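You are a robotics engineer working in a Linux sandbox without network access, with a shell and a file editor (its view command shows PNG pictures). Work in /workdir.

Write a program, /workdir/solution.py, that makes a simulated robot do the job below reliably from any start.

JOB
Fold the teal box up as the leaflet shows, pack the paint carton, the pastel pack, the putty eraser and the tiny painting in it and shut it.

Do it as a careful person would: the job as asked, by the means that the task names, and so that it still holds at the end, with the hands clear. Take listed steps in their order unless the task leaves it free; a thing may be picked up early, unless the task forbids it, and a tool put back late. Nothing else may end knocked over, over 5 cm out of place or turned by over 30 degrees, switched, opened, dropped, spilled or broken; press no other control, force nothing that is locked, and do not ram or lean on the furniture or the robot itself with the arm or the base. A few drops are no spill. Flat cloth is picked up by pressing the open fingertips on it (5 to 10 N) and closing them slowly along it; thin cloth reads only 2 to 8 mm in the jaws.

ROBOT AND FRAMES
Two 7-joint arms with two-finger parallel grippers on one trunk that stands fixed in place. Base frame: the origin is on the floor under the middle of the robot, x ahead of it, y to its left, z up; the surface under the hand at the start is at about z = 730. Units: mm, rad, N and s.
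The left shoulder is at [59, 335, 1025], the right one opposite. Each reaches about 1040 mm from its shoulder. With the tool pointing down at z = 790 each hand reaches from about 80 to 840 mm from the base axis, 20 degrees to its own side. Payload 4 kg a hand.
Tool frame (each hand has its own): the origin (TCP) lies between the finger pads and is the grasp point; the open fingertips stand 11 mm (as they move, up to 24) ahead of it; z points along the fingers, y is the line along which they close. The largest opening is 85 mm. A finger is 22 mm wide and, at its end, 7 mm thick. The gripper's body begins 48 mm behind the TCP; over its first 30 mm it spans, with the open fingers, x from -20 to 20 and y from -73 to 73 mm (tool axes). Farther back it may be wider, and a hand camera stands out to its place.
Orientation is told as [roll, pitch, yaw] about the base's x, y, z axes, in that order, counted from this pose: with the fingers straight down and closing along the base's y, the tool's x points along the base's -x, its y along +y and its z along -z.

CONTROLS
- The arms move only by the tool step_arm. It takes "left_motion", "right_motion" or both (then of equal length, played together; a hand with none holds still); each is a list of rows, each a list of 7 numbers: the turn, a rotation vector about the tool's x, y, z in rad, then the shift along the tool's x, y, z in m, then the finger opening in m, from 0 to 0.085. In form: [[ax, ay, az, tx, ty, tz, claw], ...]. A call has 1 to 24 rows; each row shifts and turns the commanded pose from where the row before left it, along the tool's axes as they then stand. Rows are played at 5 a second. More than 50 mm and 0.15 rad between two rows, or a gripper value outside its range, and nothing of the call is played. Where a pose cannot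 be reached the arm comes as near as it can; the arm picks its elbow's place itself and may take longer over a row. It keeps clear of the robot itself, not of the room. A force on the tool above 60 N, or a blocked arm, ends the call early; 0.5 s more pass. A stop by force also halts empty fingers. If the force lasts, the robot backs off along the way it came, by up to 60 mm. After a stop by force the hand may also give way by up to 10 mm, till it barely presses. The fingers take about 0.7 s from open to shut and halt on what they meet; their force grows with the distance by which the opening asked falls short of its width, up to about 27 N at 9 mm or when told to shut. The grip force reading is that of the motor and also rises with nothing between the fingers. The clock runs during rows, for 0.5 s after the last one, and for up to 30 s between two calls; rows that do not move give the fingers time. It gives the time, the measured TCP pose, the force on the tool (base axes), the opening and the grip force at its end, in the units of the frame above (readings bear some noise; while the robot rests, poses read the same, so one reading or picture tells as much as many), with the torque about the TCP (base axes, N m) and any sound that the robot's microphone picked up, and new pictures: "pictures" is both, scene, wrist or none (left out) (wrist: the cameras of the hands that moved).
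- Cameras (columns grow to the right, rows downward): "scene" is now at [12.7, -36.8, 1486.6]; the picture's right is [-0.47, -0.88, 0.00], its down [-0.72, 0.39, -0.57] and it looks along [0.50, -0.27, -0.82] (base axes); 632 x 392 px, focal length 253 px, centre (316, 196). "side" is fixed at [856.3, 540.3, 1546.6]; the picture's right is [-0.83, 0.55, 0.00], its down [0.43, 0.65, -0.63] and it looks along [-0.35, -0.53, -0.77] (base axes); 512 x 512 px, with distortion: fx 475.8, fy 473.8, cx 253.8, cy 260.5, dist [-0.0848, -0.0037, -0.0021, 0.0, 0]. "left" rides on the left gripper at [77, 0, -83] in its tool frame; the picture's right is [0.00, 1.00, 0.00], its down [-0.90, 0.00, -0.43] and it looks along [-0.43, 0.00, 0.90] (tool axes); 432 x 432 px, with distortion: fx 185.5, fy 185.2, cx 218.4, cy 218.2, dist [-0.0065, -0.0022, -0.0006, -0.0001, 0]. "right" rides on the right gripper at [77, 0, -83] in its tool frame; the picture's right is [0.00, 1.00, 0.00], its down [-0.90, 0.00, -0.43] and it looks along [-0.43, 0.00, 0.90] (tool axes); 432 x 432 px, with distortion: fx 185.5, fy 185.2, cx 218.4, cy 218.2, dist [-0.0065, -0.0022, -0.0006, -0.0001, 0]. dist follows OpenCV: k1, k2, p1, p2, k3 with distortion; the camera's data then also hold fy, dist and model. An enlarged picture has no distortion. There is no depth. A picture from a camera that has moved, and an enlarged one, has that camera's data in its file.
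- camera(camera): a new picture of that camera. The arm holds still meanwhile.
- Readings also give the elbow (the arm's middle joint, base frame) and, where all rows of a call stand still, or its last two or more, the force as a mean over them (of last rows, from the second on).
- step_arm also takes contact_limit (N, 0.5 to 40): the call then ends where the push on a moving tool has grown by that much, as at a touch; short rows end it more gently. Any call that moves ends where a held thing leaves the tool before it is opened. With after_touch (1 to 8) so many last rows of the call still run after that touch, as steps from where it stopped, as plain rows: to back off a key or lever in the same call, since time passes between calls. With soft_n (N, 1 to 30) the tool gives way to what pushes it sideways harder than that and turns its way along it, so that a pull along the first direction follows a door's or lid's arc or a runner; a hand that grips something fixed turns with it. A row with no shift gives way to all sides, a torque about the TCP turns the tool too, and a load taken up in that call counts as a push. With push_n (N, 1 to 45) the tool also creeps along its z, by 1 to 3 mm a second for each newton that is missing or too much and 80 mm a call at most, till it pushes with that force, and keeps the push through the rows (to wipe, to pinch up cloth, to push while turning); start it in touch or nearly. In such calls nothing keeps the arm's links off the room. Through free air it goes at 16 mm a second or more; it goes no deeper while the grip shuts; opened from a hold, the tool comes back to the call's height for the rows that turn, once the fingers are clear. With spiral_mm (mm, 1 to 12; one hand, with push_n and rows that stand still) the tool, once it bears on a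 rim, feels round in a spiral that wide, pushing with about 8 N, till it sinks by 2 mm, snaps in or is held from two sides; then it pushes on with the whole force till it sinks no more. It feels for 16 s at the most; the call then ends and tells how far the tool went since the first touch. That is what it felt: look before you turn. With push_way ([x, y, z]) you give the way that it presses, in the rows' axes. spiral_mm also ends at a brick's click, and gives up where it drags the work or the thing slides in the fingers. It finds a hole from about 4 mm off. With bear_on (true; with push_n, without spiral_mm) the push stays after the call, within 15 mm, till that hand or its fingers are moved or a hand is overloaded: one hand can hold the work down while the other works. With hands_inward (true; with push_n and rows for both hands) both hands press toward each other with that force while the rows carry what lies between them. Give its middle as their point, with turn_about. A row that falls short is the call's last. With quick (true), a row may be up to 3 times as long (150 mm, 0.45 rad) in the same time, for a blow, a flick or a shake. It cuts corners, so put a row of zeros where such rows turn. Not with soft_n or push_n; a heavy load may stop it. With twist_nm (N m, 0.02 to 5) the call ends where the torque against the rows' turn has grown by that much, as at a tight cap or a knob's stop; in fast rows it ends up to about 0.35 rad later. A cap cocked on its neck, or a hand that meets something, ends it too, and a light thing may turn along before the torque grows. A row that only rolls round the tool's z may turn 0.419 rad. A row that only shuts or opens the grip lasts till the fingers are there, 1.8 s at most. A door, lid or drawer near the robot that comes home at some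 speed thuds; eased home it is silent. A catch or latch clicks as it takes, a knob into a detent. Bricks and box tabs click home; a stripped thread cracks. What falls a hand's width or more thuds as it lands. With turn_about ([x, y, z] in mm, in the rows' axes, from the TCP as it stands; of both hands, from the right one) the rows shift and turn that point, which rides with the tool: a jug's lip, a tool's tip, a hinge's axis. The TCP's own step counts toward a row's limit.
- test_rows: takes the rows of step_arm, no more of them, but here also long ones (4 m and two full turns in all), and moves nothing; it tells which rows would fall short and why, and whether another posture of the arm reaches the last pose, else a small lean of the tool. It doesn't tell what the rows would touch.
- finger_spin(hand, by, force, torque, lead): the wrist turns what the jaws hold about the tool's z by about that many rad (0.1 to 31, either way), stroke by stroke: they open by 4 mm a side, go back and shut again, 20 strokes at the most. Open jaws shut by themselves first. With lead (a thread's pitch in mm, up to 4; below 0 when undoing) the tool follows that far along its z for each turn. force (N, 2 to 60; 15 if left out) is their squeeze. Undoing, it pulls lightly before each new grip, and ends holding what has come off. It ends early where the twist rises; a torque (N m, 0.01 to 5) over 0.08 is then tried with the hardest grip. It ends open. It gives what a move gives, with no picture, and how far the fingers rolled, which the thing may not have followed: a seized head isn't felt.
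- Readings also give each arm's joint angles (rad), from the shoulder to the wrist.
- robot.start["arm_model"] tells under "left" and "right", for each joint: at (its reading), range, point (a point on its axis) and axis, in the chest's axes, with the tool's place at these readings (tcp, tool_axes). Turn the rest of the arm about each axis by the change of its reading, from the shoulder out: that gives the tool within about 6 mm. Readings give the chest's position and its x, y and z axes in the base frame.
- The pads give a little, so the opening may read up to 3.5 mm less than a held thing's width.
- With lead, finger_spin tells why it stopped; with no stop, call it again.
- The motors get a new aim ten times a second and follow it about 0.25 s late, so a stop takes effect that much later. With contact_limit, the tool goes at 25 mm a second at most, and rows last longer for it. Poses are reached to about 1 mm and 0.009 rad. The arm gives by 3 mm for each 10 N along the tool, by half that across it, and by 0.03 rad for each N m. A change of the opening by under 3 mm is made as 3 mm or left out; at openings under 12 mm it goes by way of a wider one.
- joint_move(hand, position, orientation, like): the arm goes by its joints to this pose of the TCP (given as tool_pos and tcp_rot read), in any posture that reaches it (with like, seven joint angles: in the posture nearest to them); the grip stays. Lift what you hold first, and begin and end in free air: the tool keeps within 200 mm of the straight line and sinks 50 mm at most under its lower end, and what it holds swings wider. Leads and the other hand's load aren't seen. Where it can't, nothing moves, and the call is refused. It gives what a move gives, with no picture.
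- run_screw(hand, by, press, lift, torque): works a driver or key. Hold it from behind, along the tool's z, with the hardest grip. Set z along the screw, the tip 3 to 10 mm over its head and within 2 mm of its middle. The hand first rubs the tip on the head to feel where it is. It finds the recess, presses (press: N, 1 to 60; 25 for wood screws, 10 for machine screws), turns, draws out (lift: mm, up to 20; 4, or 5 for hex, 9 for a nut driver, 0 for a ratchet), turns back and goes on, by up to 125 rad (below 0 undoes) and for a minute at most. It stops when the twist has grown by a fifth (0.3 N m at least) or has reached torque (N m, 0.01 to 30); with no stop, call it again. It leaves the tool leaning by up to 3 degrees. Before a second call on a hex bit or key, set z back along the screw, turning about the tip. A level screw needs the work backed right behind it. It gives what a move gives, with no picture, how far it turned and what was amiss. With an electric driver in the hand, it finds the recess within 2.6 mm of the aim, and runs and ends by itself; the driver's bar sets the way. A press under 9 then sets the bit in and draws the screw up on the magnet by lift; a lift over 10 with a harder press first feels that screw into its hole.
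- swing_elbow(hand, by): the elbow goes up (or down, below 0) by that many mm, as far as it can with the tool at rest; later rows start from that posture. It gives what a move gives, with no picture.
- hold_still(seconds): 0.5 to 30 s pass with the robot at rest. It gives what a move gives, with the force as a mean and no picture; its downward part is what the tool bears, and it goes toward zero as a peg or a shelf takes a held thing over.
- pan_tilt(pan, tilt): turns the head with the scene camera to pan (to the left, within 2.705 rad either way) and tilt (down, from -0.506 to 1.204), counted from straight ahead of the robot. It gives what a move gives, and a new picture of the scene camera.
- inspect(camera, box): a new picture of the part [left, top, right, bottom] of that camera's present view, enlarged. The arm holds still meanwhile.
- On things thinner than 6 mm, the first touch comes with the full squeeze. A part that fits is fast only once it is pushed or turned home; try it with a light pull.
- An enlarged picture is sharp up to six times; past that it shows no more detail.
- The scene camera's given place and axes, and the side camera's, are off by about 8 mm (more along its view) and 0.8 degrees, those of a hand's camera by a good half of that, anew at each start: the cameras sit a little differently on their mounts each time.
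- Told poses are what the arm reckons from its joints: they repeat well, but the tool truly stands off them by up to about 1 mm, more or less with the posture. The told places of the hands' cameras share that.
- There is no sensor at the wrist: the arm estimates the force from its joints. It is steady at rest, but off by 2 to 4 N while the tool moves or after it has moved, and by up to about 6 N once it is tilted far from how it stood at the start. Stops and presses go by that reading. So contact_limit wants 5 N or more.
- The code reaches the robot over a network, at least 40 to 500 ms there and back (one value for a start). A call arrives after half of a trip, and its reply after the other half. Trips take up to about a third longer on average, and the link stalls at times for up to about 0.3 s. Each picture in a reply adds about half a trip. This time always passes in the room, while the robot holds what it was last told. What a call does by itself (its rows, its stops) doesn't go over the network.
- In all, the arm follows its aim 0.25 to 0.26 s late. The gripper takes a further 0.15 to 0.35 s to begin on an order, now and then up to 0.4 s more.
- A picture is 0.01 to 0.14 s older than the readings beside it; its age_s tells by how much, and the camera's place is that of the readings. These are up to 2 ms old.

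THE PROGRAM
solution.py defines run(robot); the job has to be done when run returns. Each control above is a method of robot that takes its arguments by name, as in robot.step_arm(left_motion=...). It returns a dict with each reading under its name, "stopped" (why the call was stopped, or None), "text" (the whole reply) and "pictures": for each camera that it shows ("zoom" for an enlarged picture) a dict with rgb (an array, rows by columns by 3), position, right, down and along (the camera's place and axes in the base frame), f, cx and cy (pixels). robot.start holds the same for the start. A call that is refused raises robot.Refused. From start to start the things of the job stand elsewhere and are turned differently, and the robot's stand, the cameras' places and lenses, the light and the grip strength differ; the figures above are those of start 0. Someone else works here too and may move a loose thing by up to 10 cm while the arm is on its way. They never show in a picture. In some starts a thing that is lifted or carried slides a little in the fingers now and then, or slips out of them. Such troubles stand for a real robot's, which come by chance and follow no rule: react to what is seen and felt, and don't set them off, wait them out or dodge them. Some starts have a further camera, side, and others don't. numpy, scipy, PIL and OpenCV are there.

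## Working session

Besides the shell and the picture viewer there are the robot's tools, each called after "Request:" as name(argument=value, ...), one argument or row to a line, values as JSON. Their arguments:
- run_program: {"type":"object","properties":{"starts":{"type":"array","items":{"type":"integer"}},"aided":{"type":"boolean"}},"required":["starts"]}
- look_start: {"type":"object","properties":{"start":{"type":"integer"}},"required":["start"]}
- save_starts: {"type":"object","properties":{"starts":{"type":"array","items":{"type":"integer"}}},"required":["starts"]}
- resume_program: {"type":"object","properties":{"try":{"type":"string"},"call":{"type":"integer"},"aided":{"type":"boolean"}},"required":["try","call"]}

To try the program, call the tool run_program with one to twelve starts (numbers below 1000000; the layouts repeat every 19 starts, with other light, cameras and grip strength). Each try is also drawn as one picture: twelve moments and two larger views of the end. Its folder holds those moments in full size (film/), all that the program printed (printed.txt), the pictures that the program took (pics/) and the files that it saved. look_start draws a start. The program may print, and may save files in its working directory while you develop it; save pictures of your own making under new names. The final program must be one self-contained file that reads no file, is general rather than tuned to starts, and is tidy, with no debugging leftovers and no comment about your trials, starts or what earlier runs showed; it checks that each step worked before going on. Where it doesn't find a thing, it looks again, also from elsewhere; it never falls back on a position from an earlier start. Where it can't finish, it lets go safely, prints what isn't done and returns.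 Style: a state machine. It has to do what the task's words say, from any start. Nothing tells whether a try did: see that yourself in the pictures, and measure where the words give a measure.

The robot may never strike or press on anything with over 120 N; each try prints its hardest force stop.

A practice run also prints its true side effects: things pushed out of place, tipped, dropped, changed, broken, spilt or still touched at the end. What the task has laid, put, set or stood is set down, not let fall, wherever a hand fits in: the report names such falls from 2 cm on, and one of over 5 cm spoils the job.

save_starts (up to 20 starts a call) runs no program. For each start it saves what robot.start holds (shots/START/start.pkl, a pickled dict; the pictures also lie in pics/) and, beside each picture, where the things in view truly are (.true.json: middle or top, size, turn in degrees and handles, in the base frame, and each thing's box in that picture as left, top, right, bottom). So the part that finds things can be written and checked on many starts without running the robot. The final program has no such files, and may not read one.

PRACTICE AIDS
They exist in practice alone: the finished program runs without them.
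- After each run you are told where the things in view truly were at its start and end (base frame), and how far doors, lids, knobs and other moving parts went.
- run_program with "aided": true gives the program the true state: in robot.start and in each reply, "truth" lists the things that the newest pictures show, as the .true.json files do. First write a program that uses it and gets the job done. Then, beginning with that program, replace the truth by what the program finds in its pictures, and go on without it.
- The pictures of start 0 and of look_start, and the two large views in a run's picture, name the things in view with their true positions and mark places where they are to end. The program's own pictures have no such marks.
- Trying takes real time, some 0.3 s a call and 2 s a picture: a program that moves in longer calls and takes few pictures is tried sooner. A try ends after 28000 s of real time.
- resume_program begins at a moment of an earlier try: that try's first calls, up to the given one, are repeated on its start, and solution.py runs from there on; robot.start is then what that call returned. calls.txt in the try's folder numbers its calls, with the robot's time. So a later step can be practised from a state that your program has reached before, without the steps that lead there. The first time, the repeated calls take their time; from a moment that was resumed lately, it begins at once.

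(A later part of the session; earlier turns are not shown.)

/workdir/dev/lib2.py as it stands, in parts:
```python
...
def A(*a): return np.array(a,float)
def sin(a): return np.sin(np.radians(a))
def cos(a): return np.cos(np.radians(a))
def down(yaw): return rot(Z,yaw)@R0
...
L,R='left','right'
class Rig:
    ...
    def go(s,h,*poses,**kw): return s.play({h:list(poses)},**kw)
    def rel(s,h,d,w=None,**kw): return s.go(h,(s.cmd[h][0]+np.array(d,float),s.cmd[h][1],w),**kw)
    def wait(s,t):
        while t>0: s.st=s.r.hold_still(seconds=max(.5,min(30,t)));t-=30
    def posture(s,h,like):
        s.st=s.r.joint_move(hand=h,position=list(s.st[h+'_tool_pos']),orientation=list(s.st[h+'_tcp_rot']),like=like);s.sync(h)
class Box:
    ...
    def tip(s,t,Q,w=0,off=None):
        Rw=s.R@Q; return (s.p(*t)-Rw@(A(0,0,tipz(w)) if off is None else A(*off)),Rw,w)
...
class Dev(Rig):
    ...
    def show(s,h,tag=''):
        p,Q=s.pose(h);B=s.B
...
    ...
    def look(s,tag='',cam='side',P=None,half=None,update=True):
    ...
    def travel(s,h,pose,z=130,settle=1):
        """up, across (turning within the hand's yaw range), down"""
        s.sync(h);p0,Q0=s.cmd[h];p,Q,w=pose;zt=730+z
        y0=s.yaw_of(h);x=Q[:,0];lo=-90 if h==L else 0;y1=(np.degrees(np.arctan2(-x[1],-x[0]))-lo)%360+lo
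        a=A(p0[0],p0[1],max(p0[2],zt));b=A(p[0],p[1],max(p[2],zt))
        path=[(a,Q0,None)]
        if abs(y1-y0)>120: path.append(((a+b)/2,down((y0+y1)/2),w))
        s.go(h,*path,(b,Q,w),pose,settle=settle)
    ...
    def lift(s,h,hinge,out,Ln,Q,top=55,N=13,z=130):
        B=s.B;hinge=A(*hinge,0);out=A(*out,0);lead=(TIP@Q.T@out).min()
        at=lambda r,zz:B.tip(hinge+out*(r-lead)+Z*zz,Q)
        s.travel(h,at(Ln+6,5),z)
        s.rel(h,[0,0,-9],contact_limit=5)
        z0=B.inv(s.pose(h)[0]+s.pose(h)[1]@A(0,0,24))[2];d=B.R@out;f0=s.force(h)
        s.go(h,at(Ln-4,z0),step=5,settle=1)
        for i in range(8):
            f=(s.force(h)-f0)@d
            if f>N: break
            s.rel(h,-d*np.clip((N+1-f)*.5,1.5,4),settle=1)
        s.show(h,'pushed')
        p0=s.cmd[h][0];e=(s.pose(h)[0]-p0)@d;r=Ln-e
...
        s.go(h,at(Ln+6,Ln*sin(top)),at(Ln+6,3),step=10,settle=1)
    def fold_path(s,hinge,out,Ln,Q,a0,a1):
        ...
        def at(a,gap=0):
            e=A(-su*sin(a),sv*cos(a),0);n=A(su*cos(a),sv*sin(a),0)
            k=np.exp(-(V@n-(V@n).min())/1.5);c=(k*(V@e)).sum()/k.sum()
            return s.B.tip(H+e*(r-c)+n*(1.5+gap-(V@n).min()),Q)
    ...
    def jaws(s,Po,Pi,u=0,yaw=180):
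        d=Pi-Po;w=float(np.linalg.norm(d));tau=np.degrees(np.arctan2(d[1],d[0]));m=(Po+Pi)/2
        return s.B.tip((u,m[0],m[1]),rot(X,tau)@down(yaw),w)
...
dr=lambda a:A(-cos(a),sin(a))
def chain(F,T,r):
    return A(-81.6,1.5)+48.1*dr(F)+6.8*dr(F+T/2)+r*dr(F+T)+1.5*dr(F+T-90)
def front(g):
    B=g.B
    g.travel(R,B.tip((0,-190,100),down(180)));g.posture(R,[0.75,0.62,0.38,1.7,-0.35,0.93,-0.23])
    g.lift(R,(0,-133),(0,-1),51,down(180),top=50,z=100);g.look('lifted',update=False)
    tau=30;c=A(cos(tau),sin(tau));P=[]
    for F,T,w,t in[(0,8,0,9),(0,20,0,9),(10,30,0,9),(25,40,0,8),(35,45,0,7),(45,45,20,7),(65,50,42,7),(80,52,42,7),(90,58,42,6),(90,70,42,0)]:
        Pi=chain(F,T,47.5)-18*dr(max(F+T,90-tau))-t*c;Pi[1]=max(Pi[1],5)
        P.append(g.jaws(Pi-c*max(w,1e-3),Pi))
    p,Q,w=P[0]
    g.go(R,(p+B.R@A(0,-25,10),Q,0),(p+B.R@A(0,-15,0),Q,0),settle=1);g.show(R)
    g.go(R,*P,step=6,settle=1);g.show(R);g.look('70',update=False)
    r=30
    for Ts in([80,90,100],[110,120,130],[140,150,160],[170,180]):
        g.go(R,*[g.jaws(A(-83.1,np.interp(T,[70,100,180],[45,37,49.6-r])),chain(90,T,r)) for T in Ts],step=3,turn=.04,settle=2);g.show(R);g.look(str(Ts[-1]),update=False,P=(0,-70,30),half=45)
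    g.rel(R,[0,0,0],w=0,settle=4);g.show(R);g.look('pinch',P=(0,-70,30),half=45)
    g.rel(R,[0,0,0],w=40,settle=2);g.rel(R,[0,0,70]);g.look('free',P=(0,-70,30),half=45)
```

Request:
resume_program(
  try="023_start0",
  call=91,
  aided=true,
)

```text
start 0: the program ran to its end; ended at 253 s after 32 calls; force stops 0; side effects: set box is still touched; picture: runs/024_start0/film.png
truly, at the start (base frame, mm): teal box middle [501.0, 105.0, 731.0], turned -13.0 degrees; paint carton middle [368.0, -324.0, 740.0], turned 117.0 degrees; teal box inside top [501.0, 107.0, 733.0], turned -13.0 degrees; pastel pack middle [537.0, -263.0, 739.0], turned 101.0 degrees; putty eraser middle [642.0, -262.0, 738.0], turned -108.0 degrees; tiny painting middle [593.0, -140.0, 738.0], turned -158.0 degrees; teal box back wall middle [524.0, 208.0, 731.0], turned to -0.0 degrees (shut 90.0, open 0.0); teal box right back ear middle [646.0, 181.0, 731.0], turned to 0.0 degrees (shut 90.0, open 0.0); teal box left back ear middle [401.0, 235.0, 731.0], turned to 0.0 degrees (shut 90.0, open 0.0); teal box lid middle [546.0, 307.0, 731.0], turned to 0.0 degrees (shut 90.0, open 0.0); teal box right side middle [624.0, 78.0, 731.0], turned to 0.0 degrees (shut 90.0, open 0.0); teal box left side middle [378.0, 132.0, 731.0], turned to 0.0 degrees (shut 90.0, open 0.0); teal box front wall middle [478.0, 2.0, 731.0], turned to -0.0 degrees (shut 90.0, open 0.0); teal box right lid wing middle [659.0, 285.0, 731.0], turned to 0.0 degrees (shut 90.0, open 0.0); teal box left lid wing middle [434.0, 335.0, 731.0], turned to 0.0 degrees (shut 90.0, open 0.0); teal box wall top middle [472.0, -25.0, 731.0], turned to -0.0 degrees (shut 90.0, open 0.0)
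truly, at the end (base frame, mm): teal box middle [476.0, 93.0, 731.0], turned -1.0 degrees; paint carton middle [368.0, -324.0, 740.0], turned 117.0 degrees; teal box inside top [476.0, 94.0, 733.0], turned -1.0 degrees; pastel pack middle [537.0, -263.0, 739.0], turned 101.0 degrees; putty eraser middle [642.0, -262.0, 738.0], turned -108.0 degrees; tiny painting middle [593.0, -140.0, 738.0], turned -158.0 degrees; teal box back wall middle [477.0, 198.0, 732.0], turned to 0.4 degrees (shut 90.0, open 0.0); teal box inner wall middle [475.0, 4.0, 789.0], turned to 38.2 degrees (shut 90.0, open 0.0); teal box wall top middle [474.0, -17.0, 773.0], turned to 57.1 degrees (shut 90.0, open 0.0); teal box front wall middle [475.0, -4.0, 751.0], turned to 51.9 degrees (shut 90.0, open 0.0); teal box right front ear middle [549.0, 11.0, 758.0], turned to 85.3 degrees (shut 90.0, open 0.0); teal box left front ear middle [402.0, 13.0, 757.0], turned to 85.6 degrees (shut 90.0, open 0.0); teal box left side middle [373.0, 94.0, 756.0], turned to 87.8 degrees (shut 90.0, open 0.0); teal box right side middle [579.0, 91.0, 756.0], turned to 85.8 degrees (shut 90.0, open 0.0); teal box right back ear middle [584.0, 196.0, 755.0], turned to -8.7 degrees (shut 90.0, open 0.0); teal box left back ear middle [368.0, 199.0, 755.0], turned to -13.2 degrees (shut 90.0, open 0.0)
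truly, parts that move: teal box back wall turns from 90 (shut) to 0 (open) degrees: -0 at the start, -0 to 0.5 on the way, 0.4 at the end; teal box right back ear turns from 90 (shut) to 0 (open) degrees: 0 at the start, -20.8 to 0.3 on the way, -8.7 at the end; teal box left back ear turns from 90 (shut) to 0 (open) degrees: 0 at the start, -27.9 to 0.2 on the way, -13.2 at the end; teal box lid turns from 90 (shut) to 0 (open) degrees: 0 at the start, -0.2 to 0.1 on the way, -0.2 at the end; teal box right side turns from 90 (shut) to 0 (open) degrees: 0 at the start, 0 to 143.5 on the way, 85.8 at the end; teal box left side turns from 90 (shut) to 0 (open) degrees: 0 at the start, 0 to 146.7 on the way, 87.8 at the end; teal box front wall turns from 90 (shut) to 0 (open) degrees: -0 at the start, -0.1 to 90.7 on the way, 51.9 at the end; teal box right lid wing turns from 90 (shut) to 0 (open) degrees: 0 at the start, 0 to 0 on the way, 0 at the end
     start t222 box [475.8  95.8] -0.6 tilt 0 WT=76 IW=38 FW=91 RF=94 LF=94 LS=88 RS=88 RB=-9 LB=-13
           r t224 tip [  0.9 -66.9  33.9] e [-0.8  1.3 -2. ] F [ 0.  -2.2  8. ] w 32.8 el -85
    -49,32 t224 box [475.8  95.8] -0.6 tilt 0 WT=86 RF=94 LS=89 RS=89
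           r t227 tip [  0.7 -67.5  25.1] e [-0.6 -1.  -1.2] F [0.2 1.7 5.9] w 32.0 el -84
    -52,24 t227 box [475.8  95.8] -0.6 tilt 0 WT=97 RF=93 LF=93 LS=90 RS=90
           r t229 tip [  0.6 -68.7  19.8] e [-0.4 -2.7 -1.9] F [-0.7  3.6  5.6] w 32.0 el -83
    -55,18 t229 box [475.8  95.8] -0.6 tilt 0 WT=98 IW=44 RF=91 LF=91
           r t231 tip [  0.8 -71.9  17. ] e [-0.7 -2.5 -1.1] F [0.7 4.9 4.4] w 32.4 el -85
    -58,16 t231 box [475.8  95.8] -0.6 tilt 0 IW=50 RF=90 LF=90
           r t233 tip [  0.5 -74.6  15.6] e [-0.4 -3.8  1.3] F [2.  6.4 0.6] w 32.4 el -86
    -62,17 t233 box [475.8  95.8] -0.6 tilt 0 IW=55
           r t235 tip [ -0.5 -78.2  17. ] e [ 0.6 -4.2  1.9] F [ 1.2  7.7 -1.6] w 32.8 el -88
    -66,19 t235 box [475.8  95.8] -0.6 tilt 0 IW=60 FW=89
           r t236 tip [ -0.6 -80.6  19.2] e [ 0.6 -5.8  1.7] F [ 0.9  8.8 -1.1] w 32.8 el -90
    -70,21 t236 box [475.8  95.8] -0.6 tilt 0 IW=62
           r t238 tip [ -0.9 -82.2  20.6] e [ 1.  -8.1  1.4] F [ 0.8 12.  -0.5] w 33.5 el -93
    -74,22 t238 box [475.8  95.8] -0.6 tilt 0 
           r t240 tip [ -1.1 -84.4  22.4] e [ 1.2 -9.8 -0.3] F [-0.3 14.3  0. ] w 34.1 el -95
    -78,22 t240 box [475.8  95.8] -0.6 tilt 0 IW=63
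           r t242 tip [ -1.1 -84.8  22.3] e [  1.2 -11.3  -0.2] F [ 0.  15.8  0. ] w 34.1 el -96
    -80,22 t242 box [475.8  95.8] -0.6 tilt 0 
           r t244 tip [ -1.1 -85.2  22.2] e [  1.2 -10.9  -4.1] F [-2.4 13.8  7. ] w 34.1 el -97
    -80,18 t244 box [475.8  95.8] -0.6 tilt 0 
           r t245 tip [ -0.9 -85.1  21.9] e [  1.  -10.8  -7.8] F [-4.3 12.2 13.6] w 34.1 el -98
    -80,14 t245 box [475.8  95.8] -0.6 tilt 0 
     loose t247 box [475.8  92.6] -0.8 tilt 0 IW=54
           r t249 tip [  0.2 -74.   18.7] e [-0.  -0.6  0.4] F [0.1 2.7 2.6] w 20.0 el -90
     pinch t249 box [475.8  92.6] -0.8 tilt 0 WT=91 IW=70 RS=90
      free t252 box [475.8  92.6] -0.8 tilt 0 WT=57 IW=38 FW=52 RF=85 LF=86 LS=88 RS=86
```

```bash
cd /workdir
awk '$2>184 && $2<200' runs/023_start0/calls.txt | tr '\n' ';' && python3 - <<'EOF'
s=open('/workdir/dev/lib2.py').read()
i=s.index("def front(g)")
s=s[:i]+'''def nudge(g,h,su,v,Q):
    a=((101.5*su,v),(su,0),48.3,Q)
    P=g.fold_path(*a,55,92);g.travel(h,P[0],z=100);g.go(h,*P,step=10,settle=1);g.wait(5);g.show(h,'nudge')
    g.go(h,*P[::-1][:3]);g.rel(h,[0,0,50]);g.look('nudged')
def front(g):
    B=g.B
    g.travel(R,B.tip((0,-190,100),down(180)));g.posture(R,[0.92,0.65,0.6,1.7,-0.55,1.0,-0.04])
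    g.lift(R,(0,-136.5),(0,-1),45.5,down(180),top=95,z=100);g.look('lifted',update=False)
    tau=30;c=A(cos(tau),sin(tau));P=[]
    for F,T,w,t in[(0,25,0,9),(0,45,0,9),(10,55,0,8),(25,60,0,7),(40,62,10,7),(55,65,30,7),(70,68,42,5),(82,70,42,2),(90,72,42,0)]:
        Pi=chain(F,T,45)-16*dr(max(F+T,90-tau))-t*c;Pi[1]=max(Pi[1],5)
        P.append(g.jaws(Pi-c*max(w,1e-3),Pi))
    p,Q,w=P[0]
    g.go(R,(p+B.R@A(0,-25,10),Q,0),(p+B.R@A(0,-15,0),Q,0),settle=1);g.show(R)
    for k in (0,3,6): g.go(R,*P[k:k+3],step=6,settle=1);g.look('up',update=False)
    r=32
    for Ts in([80,90,100],[110,120,130],[140,150,160]):
        g.go(R,*[g.jaws(A(-83.1,np.interp(T,[70,100,160],[45,37,20])),chain(90,T,r)) for T in Ts],step=3,turn=.04,settle=2);g.show(R);g.look(str(Ts[-1]),update=False)
    g.go(R,B.tip((0,-74,12),down(180),18),step=3,settle=2);g.show(R);g.look('low',update=False)
    g.go(R,B.tip((0,-78,14),down(180),0),settle=4);g.show(R);g.look('pinch',P=(0,-70,30),half=45)
    g.rel(R,[0,0,0],w=30,settle=2);g.look('open');g.rel(R,[0,0,70]);g.look('free',P=(0,-70,30),half=45)
'''
s=s.replace("48.1*dr(F)+6.8*dr(F+T/2)","48.1*dr(F)+6.8*dr(F+T/3)").replace("s.go(h,at(Ln+6,Ln*sin(top)),at(Ln+6,3),step=10,settle=1)","s.look('top',update=False);s.go(h,at(Ln*cos(top)+8,Ln*sin(top)+8),at(Ln+6,Ln*sin(top)+8),at(Ln+6,3),step=10,settle=1)")
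open('/workdir/dev/lib2.py','w').write(s)
EOF
cat > dev/e12.py <<'EOF'
def run(robot):
    g=Dev(robot);B=g.B;g.look('start')
    nudge(g,R,-1,-30,down(90));nudge(g,R,1,-30,down(90))
    front(g)
EOF
cat dev/lib2.py dev/e12.py > solution.py
```

```text
71 184.8 s step_arm;72 185.1 s camera;73 189.1 s step_arm;74 191.4 s joint_move;75 193.2 s step_arm;76 194.5 s step_arm;77 195.9 s step_arm;78 197.1 s step_arm;79 198.2 s step_arm;80 199.4 s step_arm;
```

```bash
cd /workdir; ls; ls dev runs
```

```text
dev
info.py
info2.py
mont.py
pics
rect.py
runs
shots
solution.py
start0
dev:
e1.py
e10.py
e11.py
e12.py
e2.py
e3.py
e4.py
e5.py
e6.py
e7.py
e8.py
e9.py
lib0.py
lib1.py
lib2.py

runs:
002_start0
003_start0
004_start0
005_start0
006_start0
007_start0
008_start0
009_start0
010_start0
011_start0
012_start0
013_start0
014_start0
015_start0
016_start0
017_start0
018_start0
019_start5
020_start0
021_start0
022_start0
023_start0
024_start0
```

```bash
cd /workdir; cat dev/lib2.py; echo -------; cat dev/e11.py; echo -------; cat dev/e12.py
```

```text
import numpy as np, cv2, json, pickle
from scipy.spatial.transform import Rotation as Rot
np.set_printoptions(precision=1,suppress=True,linewidth=200)
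R0=np.diag([-1.,1,-1])
def rpy(v): return Rot.from_euler('xyz',v).as_matrix()@R0
def rot(ax,deg):
    ax=np.array(ax,float); return Rot.from_rotvec(ax/np.linalg.norm(ax)*np.radians(deg)).as_matrix()
X,Y,Z=np.eye(3)
def A(*a): return np.array(a,float)
def sin(a): return np.sin(np.radians(a))
def cos(a): return np.cos(np.radians(a))
def down(yaw): return rot(Z,yaw)@R0
def tipz(w): return 24-57.15*(.9957-np.sqrt(1-(w/114.3-.0924)**2))
L,R='left','right'
class Rig:
    def __init__(s,robot):
        s.r=robot;s.st=robot.start;s.cmd={};s.w={};s.cams=dict(robot.start.get('pictures') or {})
        for h in(L,R):
            s.sync(h);s.w[h]=0 if s.st[h+'_width']<12 else min(85,s.st[h+'_width'])
    def pose(s,h): return np.array(s.st[h+'_tool_pos'],float),rpy(s.st[h+'_tcp_rot'])
    def sync(s,h): s.cmd[h]=s.pose(h)
    def force(s,h): return np.array(s.st[h+'_wrist_force'])
    def play(s,paths,step=40,turn=.13,settle=0,**kw):
        hs=list(paths);n=len(paths[hs[0]]);rows={h:[] for h in hs};ends={h:[] for h in hs}
        cur={h:s.cmd[h]+(s.w[h],) for h in hs}
        for i in range(n):
            k=1
            for h in hs:
                p,Q,w=paths[h][i]
                k=max(k,int(np.ceil(max(np.linalg.norm(p-cur[h][0])/step,Rot.from_matrix(cur[h][1].T@Q).magnitude()/turn)-1e-6)))
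            for h in hs:
                p,Q,w=paths[h][i];p0,Ra,w0=cur[h];w=w0 if w is None else w
                rv=Rot.from_matrix(Ra.T@Q).as_rotvec()
                for j in range(k):
                    Ri=Ra@Rot.from_rotvec(rv*j/k).as_matrix()
                    rows[h].append([float(x) for x in list(rv/k)+list(Ri.T@(p-p0)/k/1000)+[w/1000]])
                    ends[h].append((p0+(p-p0)*(j+1)/k,Ra@Rot.from_rotvec(rv*(j+1)/k).as_matrix()))
                cur[h]=(np.array(p,float),Q,w)
        for h in hs:
            rows[h]+=[[0]*6+[cur[h][2]/1000]]*settle;ends[h]+=[ends[h][-1]]*settle
        N=len(rows[hs[0]])
        for i in range(0,N,24):
            s.st=s.r.step_arm(**{h+'_motion':rows[h][i:i+24] for h in hs},**kw)
            for h in hs:
                s.cmd[h]=ends[h][min(i+24,N)-1];s.w[h]=rows[h][min(i+24,N)-1][6]*1000
            for l in s.st['text'].split('\n'):
                if not l.startswith(('time','left_','right_','chest','head','left joints','right joints','stopped','stops so')): print('  NOTE',l)
            if 'out of reach' in s.st['text']: raise RuntimeError('reach')
            if s.st['stopped'] or 'push_n' in kw or 'soft_n' in kw:
                for h in hs: s.sync(h)
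            if s.st['stopped']:
                if 'left the tool' in s.st['stopped']: print('  LEFT TOOL')
                elif 'as much as was asked' not in s.st['stopped']: raise RuntimeError(s.st['stopped'])
                break
        return s.st
    def go(s,h,*poses,**kw): return s.play({h:list(poses)},**kw)
    def rel(s,h,d,w=None,**kw): return s.go(h,(s.cmd[h][0]+np.array(d,float),s.cmd[h][1],w),**kw)
    def wait(s,t):
        while t>0: s.st=s.r.hold_still(seconds=max(.5,min(30,t)));t-=30
    def posture(s,h,like):
        s.st=s.r.joint_move(hand=h,position=list(s.st[h+'_tool_pos']),orientation=list(s.st[h+'_tcp_rot']),like=like);s.sync(h)
class Box:
    def __init__(s,c,yaw): s.set(c,yaw)
    def set(s,c,yaw): s.c=A(c[0],c[1],730);s.yaw=yaw;s.R=rot(Z,yaw)
    def p(s,u,v,z=0): return s.c+s.R@A(u,v,z)
    def inv(s,p): return s.R.T@(np.array(p)-s.c)
    def tip(s,t,Q,w=0,off=None):
        Rw=s.R@Q; return (s.p(*t)-Rw@(A(0,0,tipz(w)) if off is None else A(*off)),Rw,w)
def project(c,P):
    d=np.asarray(P,float)-np.array(c['position'])
    x=d@np.array(c['right']);y=d@np.array(c['down']);z=d@np.array(c['along'])
    x=x/z;y=y/z
    if 'dist' in c:
        k1,k2,p1,p2,k3=c['dist'];r2=x*x+y*y;g=1+k1*r2+k2*r2*r2+k3*r2**3
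        x,y=x*g+2*p1*x*y+p2*(r2+2*x*x),y*g+p1*(r2+2*y*y)+2*p2*x*y
    return np.stack([x*c['f']+c['cx'],y*c.get('fy',c['f'])+c['cy']],-1)
PIV={'back wall':(0,81.5),'front wall':(0,-81.6),'right side':(101.5,0),'left side':(-101.5,0)}
SH={'left side':'LS','right side':'RS','left front ear':'LF','right front ear':'RF','left back ear':'LB','right back ear':'RB','front wall':'FW','wall top':'WT','inner wall':'IW','back wall':'BW','lid':'LID','lid flap':'FL','left lid wing':'LW','right lid wing':'RW'}
class Dev(Rig):
    def __init__(s,robot):
        super().__init__(robot);s.B=Box((0,0),0);s.ang={};s.old={};s.bear={}
        if 'side' not in s.cams: s.cams['side']=dict(position=A(856,540,1547),right=A(-.834,.5518,0),down=A(.4269,.6451,-.6337),along=A(-.3497,-.5285,-.7736),f=475.,cx=254,cy=260,rgb=np.zeros((512,512)))
    def show(s,h,tag=''):
        p,Q=s.pose(h);B=s.B
        print(f'{tag:>10} {h[0]} t{s.st["time"]:.0f} tip',B.inv(p+Q@A(0,0,tipz(s.st[h+'_width']))),'e',B.R.T@(s.cmd[h][0]-p),'F',B.R.T@s.force(h),'w',s.st[h+'_width'],'el',int(s.st[h+'_elbow'][1]))
    def absorb(s,r,tag,update=True):
        th={x['name']:x for x in r.get('truth',[])}
        for n,x in th.items():
            if 'now' in x: s.ang[SH[n[9:]]]=x['now']
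        if 'teal box' in th and update:
            b=th['teal box'];P=[b['centre'][:2]];M=[(0,0)]
            for n,m in PIV.items():
                if 'teal box '+n in th: P.append(th['teal box '+n]['pivot'][:2]);M.append(m)
            P=np.array(P);M=np.array(M,float);yaw=b['yaw']
            if len(P)>2:
                p=P-P.mean(0);m=M-M.mean(0);yaw=np.degrees(np.arctan2((m[:,0]*p[:,1]-m[:,1]*p[:,0]).sum(),(m*p).sum()))
            s.B.set(P.mean(0)-rot(Z,yaw)[:2,:2]@M.mean(0),yaw)
        seen=[SH[n[9:]] for n,x in th.items() if 'now' in x]
        print(f'{tag:>10} t{s.st["time"]:.0f} box',s.B.c[:2],round(s.B.yaw,1),'tilt',th.get('teal box',{}).get('tilt'),' '.join(f'{n}={a:.0f}' for n,a in s.ang.items() if abs(a-s.old.get(n,0))>.7));s.old=dict(s.ang)
        s.th=th
    def look(s,tag='',cam='side',P=None,half=None,update=True):
        if P is None and half is None: r=s.r.camera(camera=cam)
        else:
            if cam in(L,R):
                p,Q=s.pose(cam);c=dict(position=p+Q@A(77,0,-83),right=Q@Y,down=Q@A(-.903,0,-.43),along=Q@A(-.43,0,.903),f=185.5,cx=218,cy=218);W=H=432
            else: c=s.cams[cam];H,W=c['rgb'].shape[:2]
            half=half or 100;q=project(c,s.B.p(*(P or (0,0))));hw=half*W/H
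            q=np.clip(q,[hw,half],[W-hw,H-half])
            r=s.r.inspect(camera=cam,box=[int(q[0]-hw),int(q[1]-half),int(q[0]+hw),int(q[1]+half)])
        s.absorb(r,tag,update)
    def yaw_of(s,h):
        x=s.cmd[h][1][:,0];a=np.degrees(np.arctan2(-x[1],-x[0]));lo=-90 if h==L else 0
        return (a-lo)%360+lo
    def travel(s,h,pose,z=130,settle=1):
        """up, across (turning within the hand's yaw range), down"""
        s.sync(h);p0,Q0=s.cmd[h];p,Q,w=pose;zt=730+z
        y0=s.yaw_of(h);x=Q[:,0];lo=-90 if h==L else 0;y1=(np.degrees(np.arctan2(-x[1],-x[0]))-lo)%360+lo
        a=A(p0[0],p0[1],max(p0[2],zt));b=A(p[0],p[1],max(p[2],zt))
        path=[(a,Q0,None)]
        if abs(y1-y0)>120: path.append(((a+b)/2,down((y0+y1)/2),w))
        s.go(h,*path,(b,Q,w),pose,settle=settle)
    def hold(s,h,t,Q,w,n,z=130,top=3,bias=(0,0)):
        s.travel(h,s.B.tip((t[0],t[1],top+3),Q,w),z);f0=s.force(h)
        way=[float(x) for x in s.cmd[h][1].T@-Z]
        s.rel(h,[0,0,0],settle=7,push_n=n,bear_on=True,push_way=way)
        0
        if bias is not None:
            f=s.force(h)-f0+s.B.R@A(*bias,0);f[2]=0
            s.rel(h,f*.5,settle=2,push_n=n,bear_on=True,push_way=way);s.show(h,'held')
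    def release(s,h,up=30):
        f=max(0,s.force(h)[2]);s.sync(h)
        s.rel(h,[0,0,.5*f+2],step=5);s.rel(h,[0,0,up],settle=1);s.sync(h)
    def carry(s,c,yaw,sq=2.0):
        B=s.B;E={L:(A(0,322,0),Y,down(90)),R:(A(0,-184,0),-Y,down(90))}
        at=lambda b,h,gap,z:b.tip(E[h][0]+E[h][1]*(11+gap)+Z*z,E[h][2])
        s.play({h:[at(B,h,10,110),at(B,h,10,10)] for h in E},settle=1)
        s.play({h:[at(B,h,10,1),at(B,h,-sq,1)] for h in E},step=5,settle=2);s.show(L);s.show(R)
        bs=[Box(B.c[:2]+(A(*c)-B.c[:2])*t,B.yaw+(yaw-B.yaw)*t) for t in np.linspace(0,1,9)[1:]]
        s.play({h:[at(b,h,-sq,1) for b in bs] for h in E},step=10,settle=2);B.set(c,yaw);s.show(L);s.show(R)
        s.play({h:[at(B,h,8,1),at(B,h,8,110)] for h in E},settle=1)
    def lift(s,h,hinge,out,Ln,Q,top=55,N=13,z=130):
        B=s.B;hinge=A(*hinge,0);out=A(*out,0);lead=(TIP@Q.T@out).min()
        at=lambda r,zz:B.tip(hinge+out*(r-lead)+Z*zz,Q)
        s.travel(h,at(Ln+6,5),z)
        s.rel(h,[0,0,-9],contact_limit=5)
        z0=B.inv(s.pose(h)[0]+s.pose(h)[1]@A(0,0,24))[2];d=B.R@out;f0=s.force(h)
        s.go(h,at(Ln-4,z0),step=5,settle=1)
        for i in range(8):
            f=(s.force(h)-f0)@d
            if f>N: break
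            s.rel(h,-d*np.clip((N+1-f)*.5,1.5,4),settle=1)
        s.show(h,'pushed')
        p0=s.cmd[h][0];e=(s.pose(h)[0]-p0)@d;r=Ln-e
        s.go(h,*[(p0+d*r*(cos(a)-1)+Z*r*sin(a),s.cmd[h][1],0) for a in np.linspace(0,top,13)[1:]],step=5,settle=1);0
        s.look('top',update=False);s.go(h,at(Ln*cos(top)+8,Ln*sin(top)+8),at(Ln+6,Ln*sin(top)+8),at(Ln+6,3),step=10,settle=1)
    def fold_path(s,hinge,out,Ln,Q,a0,a1):
        hinge=A(*hinge,0);out=A(*out,0);P=[];V=(FINGER-A(0,0,24))@Q.T;vo=V@out;vz=V[:,2]
        for a in np.linspace(a0,a1,int(abs(a1-a0)/8)+2):
            depth=np.interp(a,[90,140],[18,13])
            z=max(3,1.5+Ln*sin(a)-depth if a<=90 else 1.5+(Ln-depth)*sin(a)-1.5*cos(a))
            ez=1.5+Ln*sin(a)-1.5*cos(a);m=vz+z<=ez+.5
            o=((z+vz[m]-1.5)*cos(a)/sin(a)+1.5/sin(a)-vo[m]).max()
            P.append(s.B.tip(hinge+out*o+Z*z,Q))
        return P
    def press(s,h,path,n=2,**kw):
        s.go(h,*path,settle=2,**kw);p,Q,w=path[-1]
        for i in range(n): s.go(h,(s.cmd[h][0]+np.clip(p-s.pose(h)[0],-5,5),Q,w),settle=2)
    def fold(s,h,hinge,out,Ln,Q,top,dwell=12,z=130,N=13):
        s.lift(h,hinge,out,Ln,Q,z=z,N=N)
        s.press(h,s.fold_path(hinge,out,Ln,Q,10,top),step=8);s.wait(dwell);s.show(h,'over');s.look('over',update=False)
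        s.go(h,*s.fold_path(hinge,out,Ln,Q,top,75),step=10);s.rel(h,[0,0,40]);s.look('rest')
    def ear(s,h,su,sv,Q,top=150,r=36,zt=14,dwell=12):
        H=A(101.5*su,78.2*sv,zt);V=FINGER[FINGER[:,2]>24-(48-zt)]@Q.T
        def at(a,gap=0):
            e=A(-su*sin(a),sv*cos(a),0);n=A(su*cos(a),sv*sin(a),0)
            k=np.exp(-(V@n-(V@n).min())/1.5);c=(k*(V@e)).sum()/k.sum()
            return s.B.tip(H+e*(r-c)+n*(1.5+gap-(V@n).min()),Q)
        s.travel(h,at(-20,10),z=100)
        s.press(h,[at(a) for a in np.linspace(-20,top,18)]);s.wait(dwell);s.show(h,'ear');s.look('over',update=False)
        s.go(h,*[at(a) for a in np.linspace(top,70,8)]);s.rel(h,[0,0,60]);s.look('rest')
    def jaws(s,Po,Pi,u=0,yaw=180):
        d=Pi-Po;w=float(np.linalg.norm(d));tau=np.degrees(np.arctan2(d[1],d[0]));m=(Po+Pi)/2
        return s.B.tip((u,m[0],m[1]),rot(X,tau)@down(yaw),w)
FINGER=np.array([(x,y*(7 if z>17 else 12),z) for x in(-11,11) for y in(-1,1) for z in np.arange(-16,24.1,.5)])
TIP=FINGER[FINGER[:,2]>23.9]
dr=lambda a:A(-cos(a),sin(a))
def chain(F,T,r):
    return A(-81.6,1.5)+48.1*dr(F)+6.8*dr(F+T/3)+r*dr(F+T)+1.5*dr(F+T-90)
def nudge(g,h,su,v,Q):
    a=((101.5*su,v),(su,0),48.3,Q)
    P=g.fold_path(*a,55,92);g.travel(h,P[0],z=100);g.go(h,*P,step=10,settle=1);g.wait(5);g.show(h,'nudge')
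    g.go(h,*P[::-1][:3]);g.rel(h,[0,0,50]);g.look('nudged')
def front(g):
    B=g.B
    g.travel(R,B.tip((0,-190,100),down(180)));g.posture(R,[0.92,0.65,0.6,1.7,-0.55,1.0,-0.04])
    g.lift(R,(0,-136.5),(0,-1),45.5,down(180),top=95,z=100);g.look('lifted',update=False)
    tau=30;c=A(cos(tau),sin(tau));P=[]
    for F,T,w,t in[(0,25,0,9),(0,45,0,9),(10,55,0,8),(25,60,0,7),(40,62,10,7),(55,65,30,7),(70,68,42,5),(82,70,42,2),(90,72,42,0)]:
        Pi=chain(F,T,45)-16*dr(max(F+T,90-tau))-t*c;Pi[1]=max(Pi[1],5)
        P.append(g.jaws(Pi-c*max(w,1e-3),Pi))
    p,Q,w=P[0]
    g.go(R,(p+B.R@A(0,-25,10),Q,0),(p+B.R@A(0,-15,0),Q,0),settle=1);g.show(R)
    for k in (0,3,6): g.go(R,*P[k:k+3],step=6,settle=1);g.look('up',update=False)
    r=32
    for Ts in([80,90,100],[110,120,130],[140,150,160]):
        g.go(R,*[g.jaws(A(-83.1,np.interp(T,[70,100,160],[45,37,20])),chain(90,T,r)) for T in Ts],step=3,turn=.04,settle=2);g.show(R);g.look(str(Ts[-1]),update=False)
    g.go(R,B.tip((0,-74,12),down(180),18),step=3,settle=2);g.show(R);g.look('low',update=False)
    g.go(R,B.tip((0,-78,14),down(180),0),settle=4);g.show(R);g.look('pinch',P=(0,-70,30),half=45)
    g.rel(R,[0,0,0],w=30,settle=2);g.look('open');g.rel(R,[0,0,70]);g.look('free',P=(0,-70,30),half=45)
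-------
def run(robot):
    g=Dev(robot);B=g.B;g.absorb(robot.start,'start')
    g.carry((480,95),0);g.travel(L,B.tip((-170,20,100),down(0)));g.look('carried')
    g.hold(R,(45,0),down(180),85,40,bias=(-6,0));g.look()
    g.fold(L,(-101.5,0),(-1,0),48.3,down(0),147)
    g.release(R);g.travel(R,B.tip((170,-20,100),down(90)))
    g.hold(L,(-45,0),down(0),85,40,bias=(6,0));g.look()
    g.fold(R,(101.5,-20),(1,0),48.3,down(90),149)
    g.release(L)
    g.hold(L,(0,50),rot(X,-35)@down(90),85,35);g.look()
    g.ear(R,1,-1,down(90),top=152);g.ear(R,-1,-1,down(90),top=152)
    front(g)
-------
def run(robot):
    g=Dev(robot);B=g.B;g.look('start')
    nudge(g,R,-1,-30,down(90));nudge(g,R,1,-30,down(90))
    front(g)
```

Request:
resume_program(
  try="023_start0",
  call=71,
  aided=true,
)

```text
start 0: the program ran to its end; ended at 264 s after 47 calls; force stops 0; side effects: set box is still touched; picture: runs/025_start0/film.png
truly, at the start (base frame, mm): teal box middle [501.0, 105.0, 731.0], turned -13.0 degrees; paint carton middle [368.0, -324.0, 740.0], turned 117.0 degrees; teal box inside top [501.0, 107.0, 733.0], turned -13.0 degrees; pastel pack middle [537.0, -263.0, 739.0], turned 101.0 degrees; putty eraser middle [642.0, -262.0, 738.0], turned -108.0 degrees; tiny painting middle [593.0, -140.0, 738.0], turned -158.0 degrees; teal box back wall middle [524.0, 208.0, 731.0], turned to -0.0 degrees (shut 90.0, open 0.0); teal box right back ear middle [646.0, 181.0, 731.0], turned to 0.0 degrees (shut 90.0, open 0.0); teal box left back ear middle [401.0, 235.0, 731.0], turned to 0.0 degrees (shut 90.0, open 0.0); teal box lid middle [546.0, 307.0, 731.0], turned to 0.0 degrees (shut 90.0, open 0.0); teal box right side middle [624.0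, 78.0, 731.0], turned to 0.0 degrees (shut 90.0, open 0.0); teal box left side middle [378.0, 132.0, 731.0], turned to 0.0 degrees (shut 90.0, open 0.0); teal box front wall middle [478.0, 2.0, 731.0], turned to -0.0 degrees (shut 90.0, open 0.0); teal box right lid wing middle [659.0, 285.0, 731.0], turned to 0.0 degrees (shut 90.0, open 0.0); teal box left lid wing middle [434.0, 335.0, 731.0], turned to 0.0 degrees (shut 90.0, open 0.0); teal box wall top middle [472.0, -25.0, 731.0], turned to -0.0 degrees (shut 90.0, open 0.0)
truly, at the end (base frame, mm): teal box middle [476.0, 96.0, 731.0], turned -1.0 degrees; paint carton middle [368.0, -324.0, 740.0], turned 117.0 degrees; teal box inside top [476.0, 97.0, 733.0], turned -1.0 degrees; pastel pack middle [537.0, -263.0, 739.0], turned 101.0 degrees; putty eraser middle [642.0, -262.0, 738.0], turned -108.0 degrees; tiny painting middle [593.0, -140.0, 738.0], turned -158.0 degrees; teal box back wall middle [477.0, 201.0, 731.0], turned to 0.3 degrees (shut 90.0, open 0.0); teal box right front ear middle [549.0, 14.0, 758.0], turned to 85.2 degrees (shut 90.0, open 0.0); teal box left front ear middle [402.0, 15.0, 757.0], turned to 84.3 degrees (shut 90.0, open 0.0); teal box front wall middle [475.0, -10.0, 731.0], turned to -0.0 degrees (shut 90.0, open 0.0); teal box inner wall middle [475.0, -54.0, 751.0], turned to 55.1 degrees (shut 90.0, open 0.0); teal box left side middle [374.0, 97.0, 756.0], turned to 87.7 degrees (shut 90.0, open 0.0); teal box right side middle [579.0, 95.0, 756.0], turned to 85.7 degrees (shut 90.0, open 0.0); teal box wall top middle [475.0, -38.0, 732.0], turned to 0.4 degrees (shut 90.0, open 0.0); teal box right back ear middle [584.0, 200.0, 755.0], turned to -8.7 degrees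 (shut 90.0, open 0.0); teal box left back ear middle [368.0, 201.0, 755.0], turned to -13.2 degrees (shut 90.0, open 0.0)
truly, parts that move: teal box back wall turns from 90 (shut) to 0 (open) degrees: -0 at the start, -0 to 0.3 on the way, 0.3 at the end; teal box right back ear turns from 90 (shut) to 0 (open) degrees: 0 at the start, -20.8 to 0.3 on the way, -8.7 at the end; teal box left back ear turns from 90 (shut) to 0 (open) degrees: 0 at the start, -27.9 to 0.2 on the way, -13.2 at the end; teal box lid turns from 90 (shut) to 0 (open) degrees: 0 at the start, -0.2 to 0.1 on the way, -0.2 at the end; teal box right side turns from 90 (shut) to 0 (open) degrees: 0 at the start, 0 to 143.5 on the way, 85.7 at the end; teal box left side turns from 90 (shut) to 0 (open) degrees: 0 at the start, 0 to 146.7 on the way, 87.7 at the end; teal box front wall turns from 90 (shut) to 0 (open) degrees: -0 at the start, -0.2 to 7.1 on the way, -0 at the end; teal box right lid wing turns from 90 (shut) to 0 (open) degrees: 0 at the start, 0 to 0 on the way, 0 at the end
     start t185 box [475.4  94.2] -0.5 tilt 0 LF=84 RS=80 RB=-9 LS=71 LB=-13
     nudge r t195 tip [-114.  -30.   32.] e [ 0.3 -0.   0. ] F [-2.8  1.5 -0.1] w 0.0 el -76
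    nudged t198 box [475.6  94.2] -0.5 tilt 0 LS=88 RF=85
     nudge r t209 tip [113.9 -30.6  31.8] e [-0.3  0.6  0.2] F [ 3.  -0.8  0.9] w 0.0 el -81
    nudged t211 box [475.4  94.2] -0.5 tilt 0 RS=86
    pushed r t228 tip [   1.4 -186.3   -0.2] e [-1.4 10.5  0.1] F [ -1.3 -13.5   4.9] w 0.0 el -92
       top t231 box [475.4  94.2] -0.5 tilt 0 WT=4 IW=95
    lifted t235 box [475.4  94.2] -0.5 tilt 0 WT=2 IW=48
           r t238 tip [   0.  -192.3    4.2] e [ 0.1 -0.4  0.8] F [ 1.   1.3 -0.3] w 0.0 el -295
        up t241 box [475.4  94.2] -0.5 tilt 0 FW=7 WT=4 IW=60
        up t244 box [475.4  94.2] -0.5 tilt 0 FW=5 WT=7 IW=81
        up t247 box [475.4  94.2] -0.5 tilt 0 FW=-0 WT=0 IW=55
           r t250 tip [  0.7 -64.4  43.5] e [-0.6 -0.2  0.6] F [0.3 0.5 1.9] w 39.6 el -160
       100 t250 box [475.4  94.2] -0.5 tilt 0 
           r t253 tip [  0.4 -66.7  31.2] e [-0.3 -0.6  0.6] F [0.6 0.4 0.2] w 32.4 el -110
       130 t253 box [475.4  94.2] -0.5 tilt 0 
           r t255 tip [  0.4 -73.   21.8] e [-0.3 -0.4  0.2] F [0.7 1.2 1.3] w 19.2 el -115
       160 t255 box [475.4  94.2] -0.5 tilt 0 
           r t258 tip [  0.8 -74.   11.4] e [-0.7  0.1  0.6] F [-0.7  0.3  0. ] w 19.2 el -54
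       low t258 box [475.4  94.2] -0.5 tilt 0 
           r t260 tip [  1.1 -77.2  13.6] e [-1.  -0.9  0.4] F [0.3 1.4 0.3] w 0.0 el -55
     pinch t260 box [476.   95.8] -0.6 tilt 0 
      open t262 box [476.2  95.8] -0.6 tilt 0 
      free t264 box [476.2  95.8] -0.6 tilt 0
```

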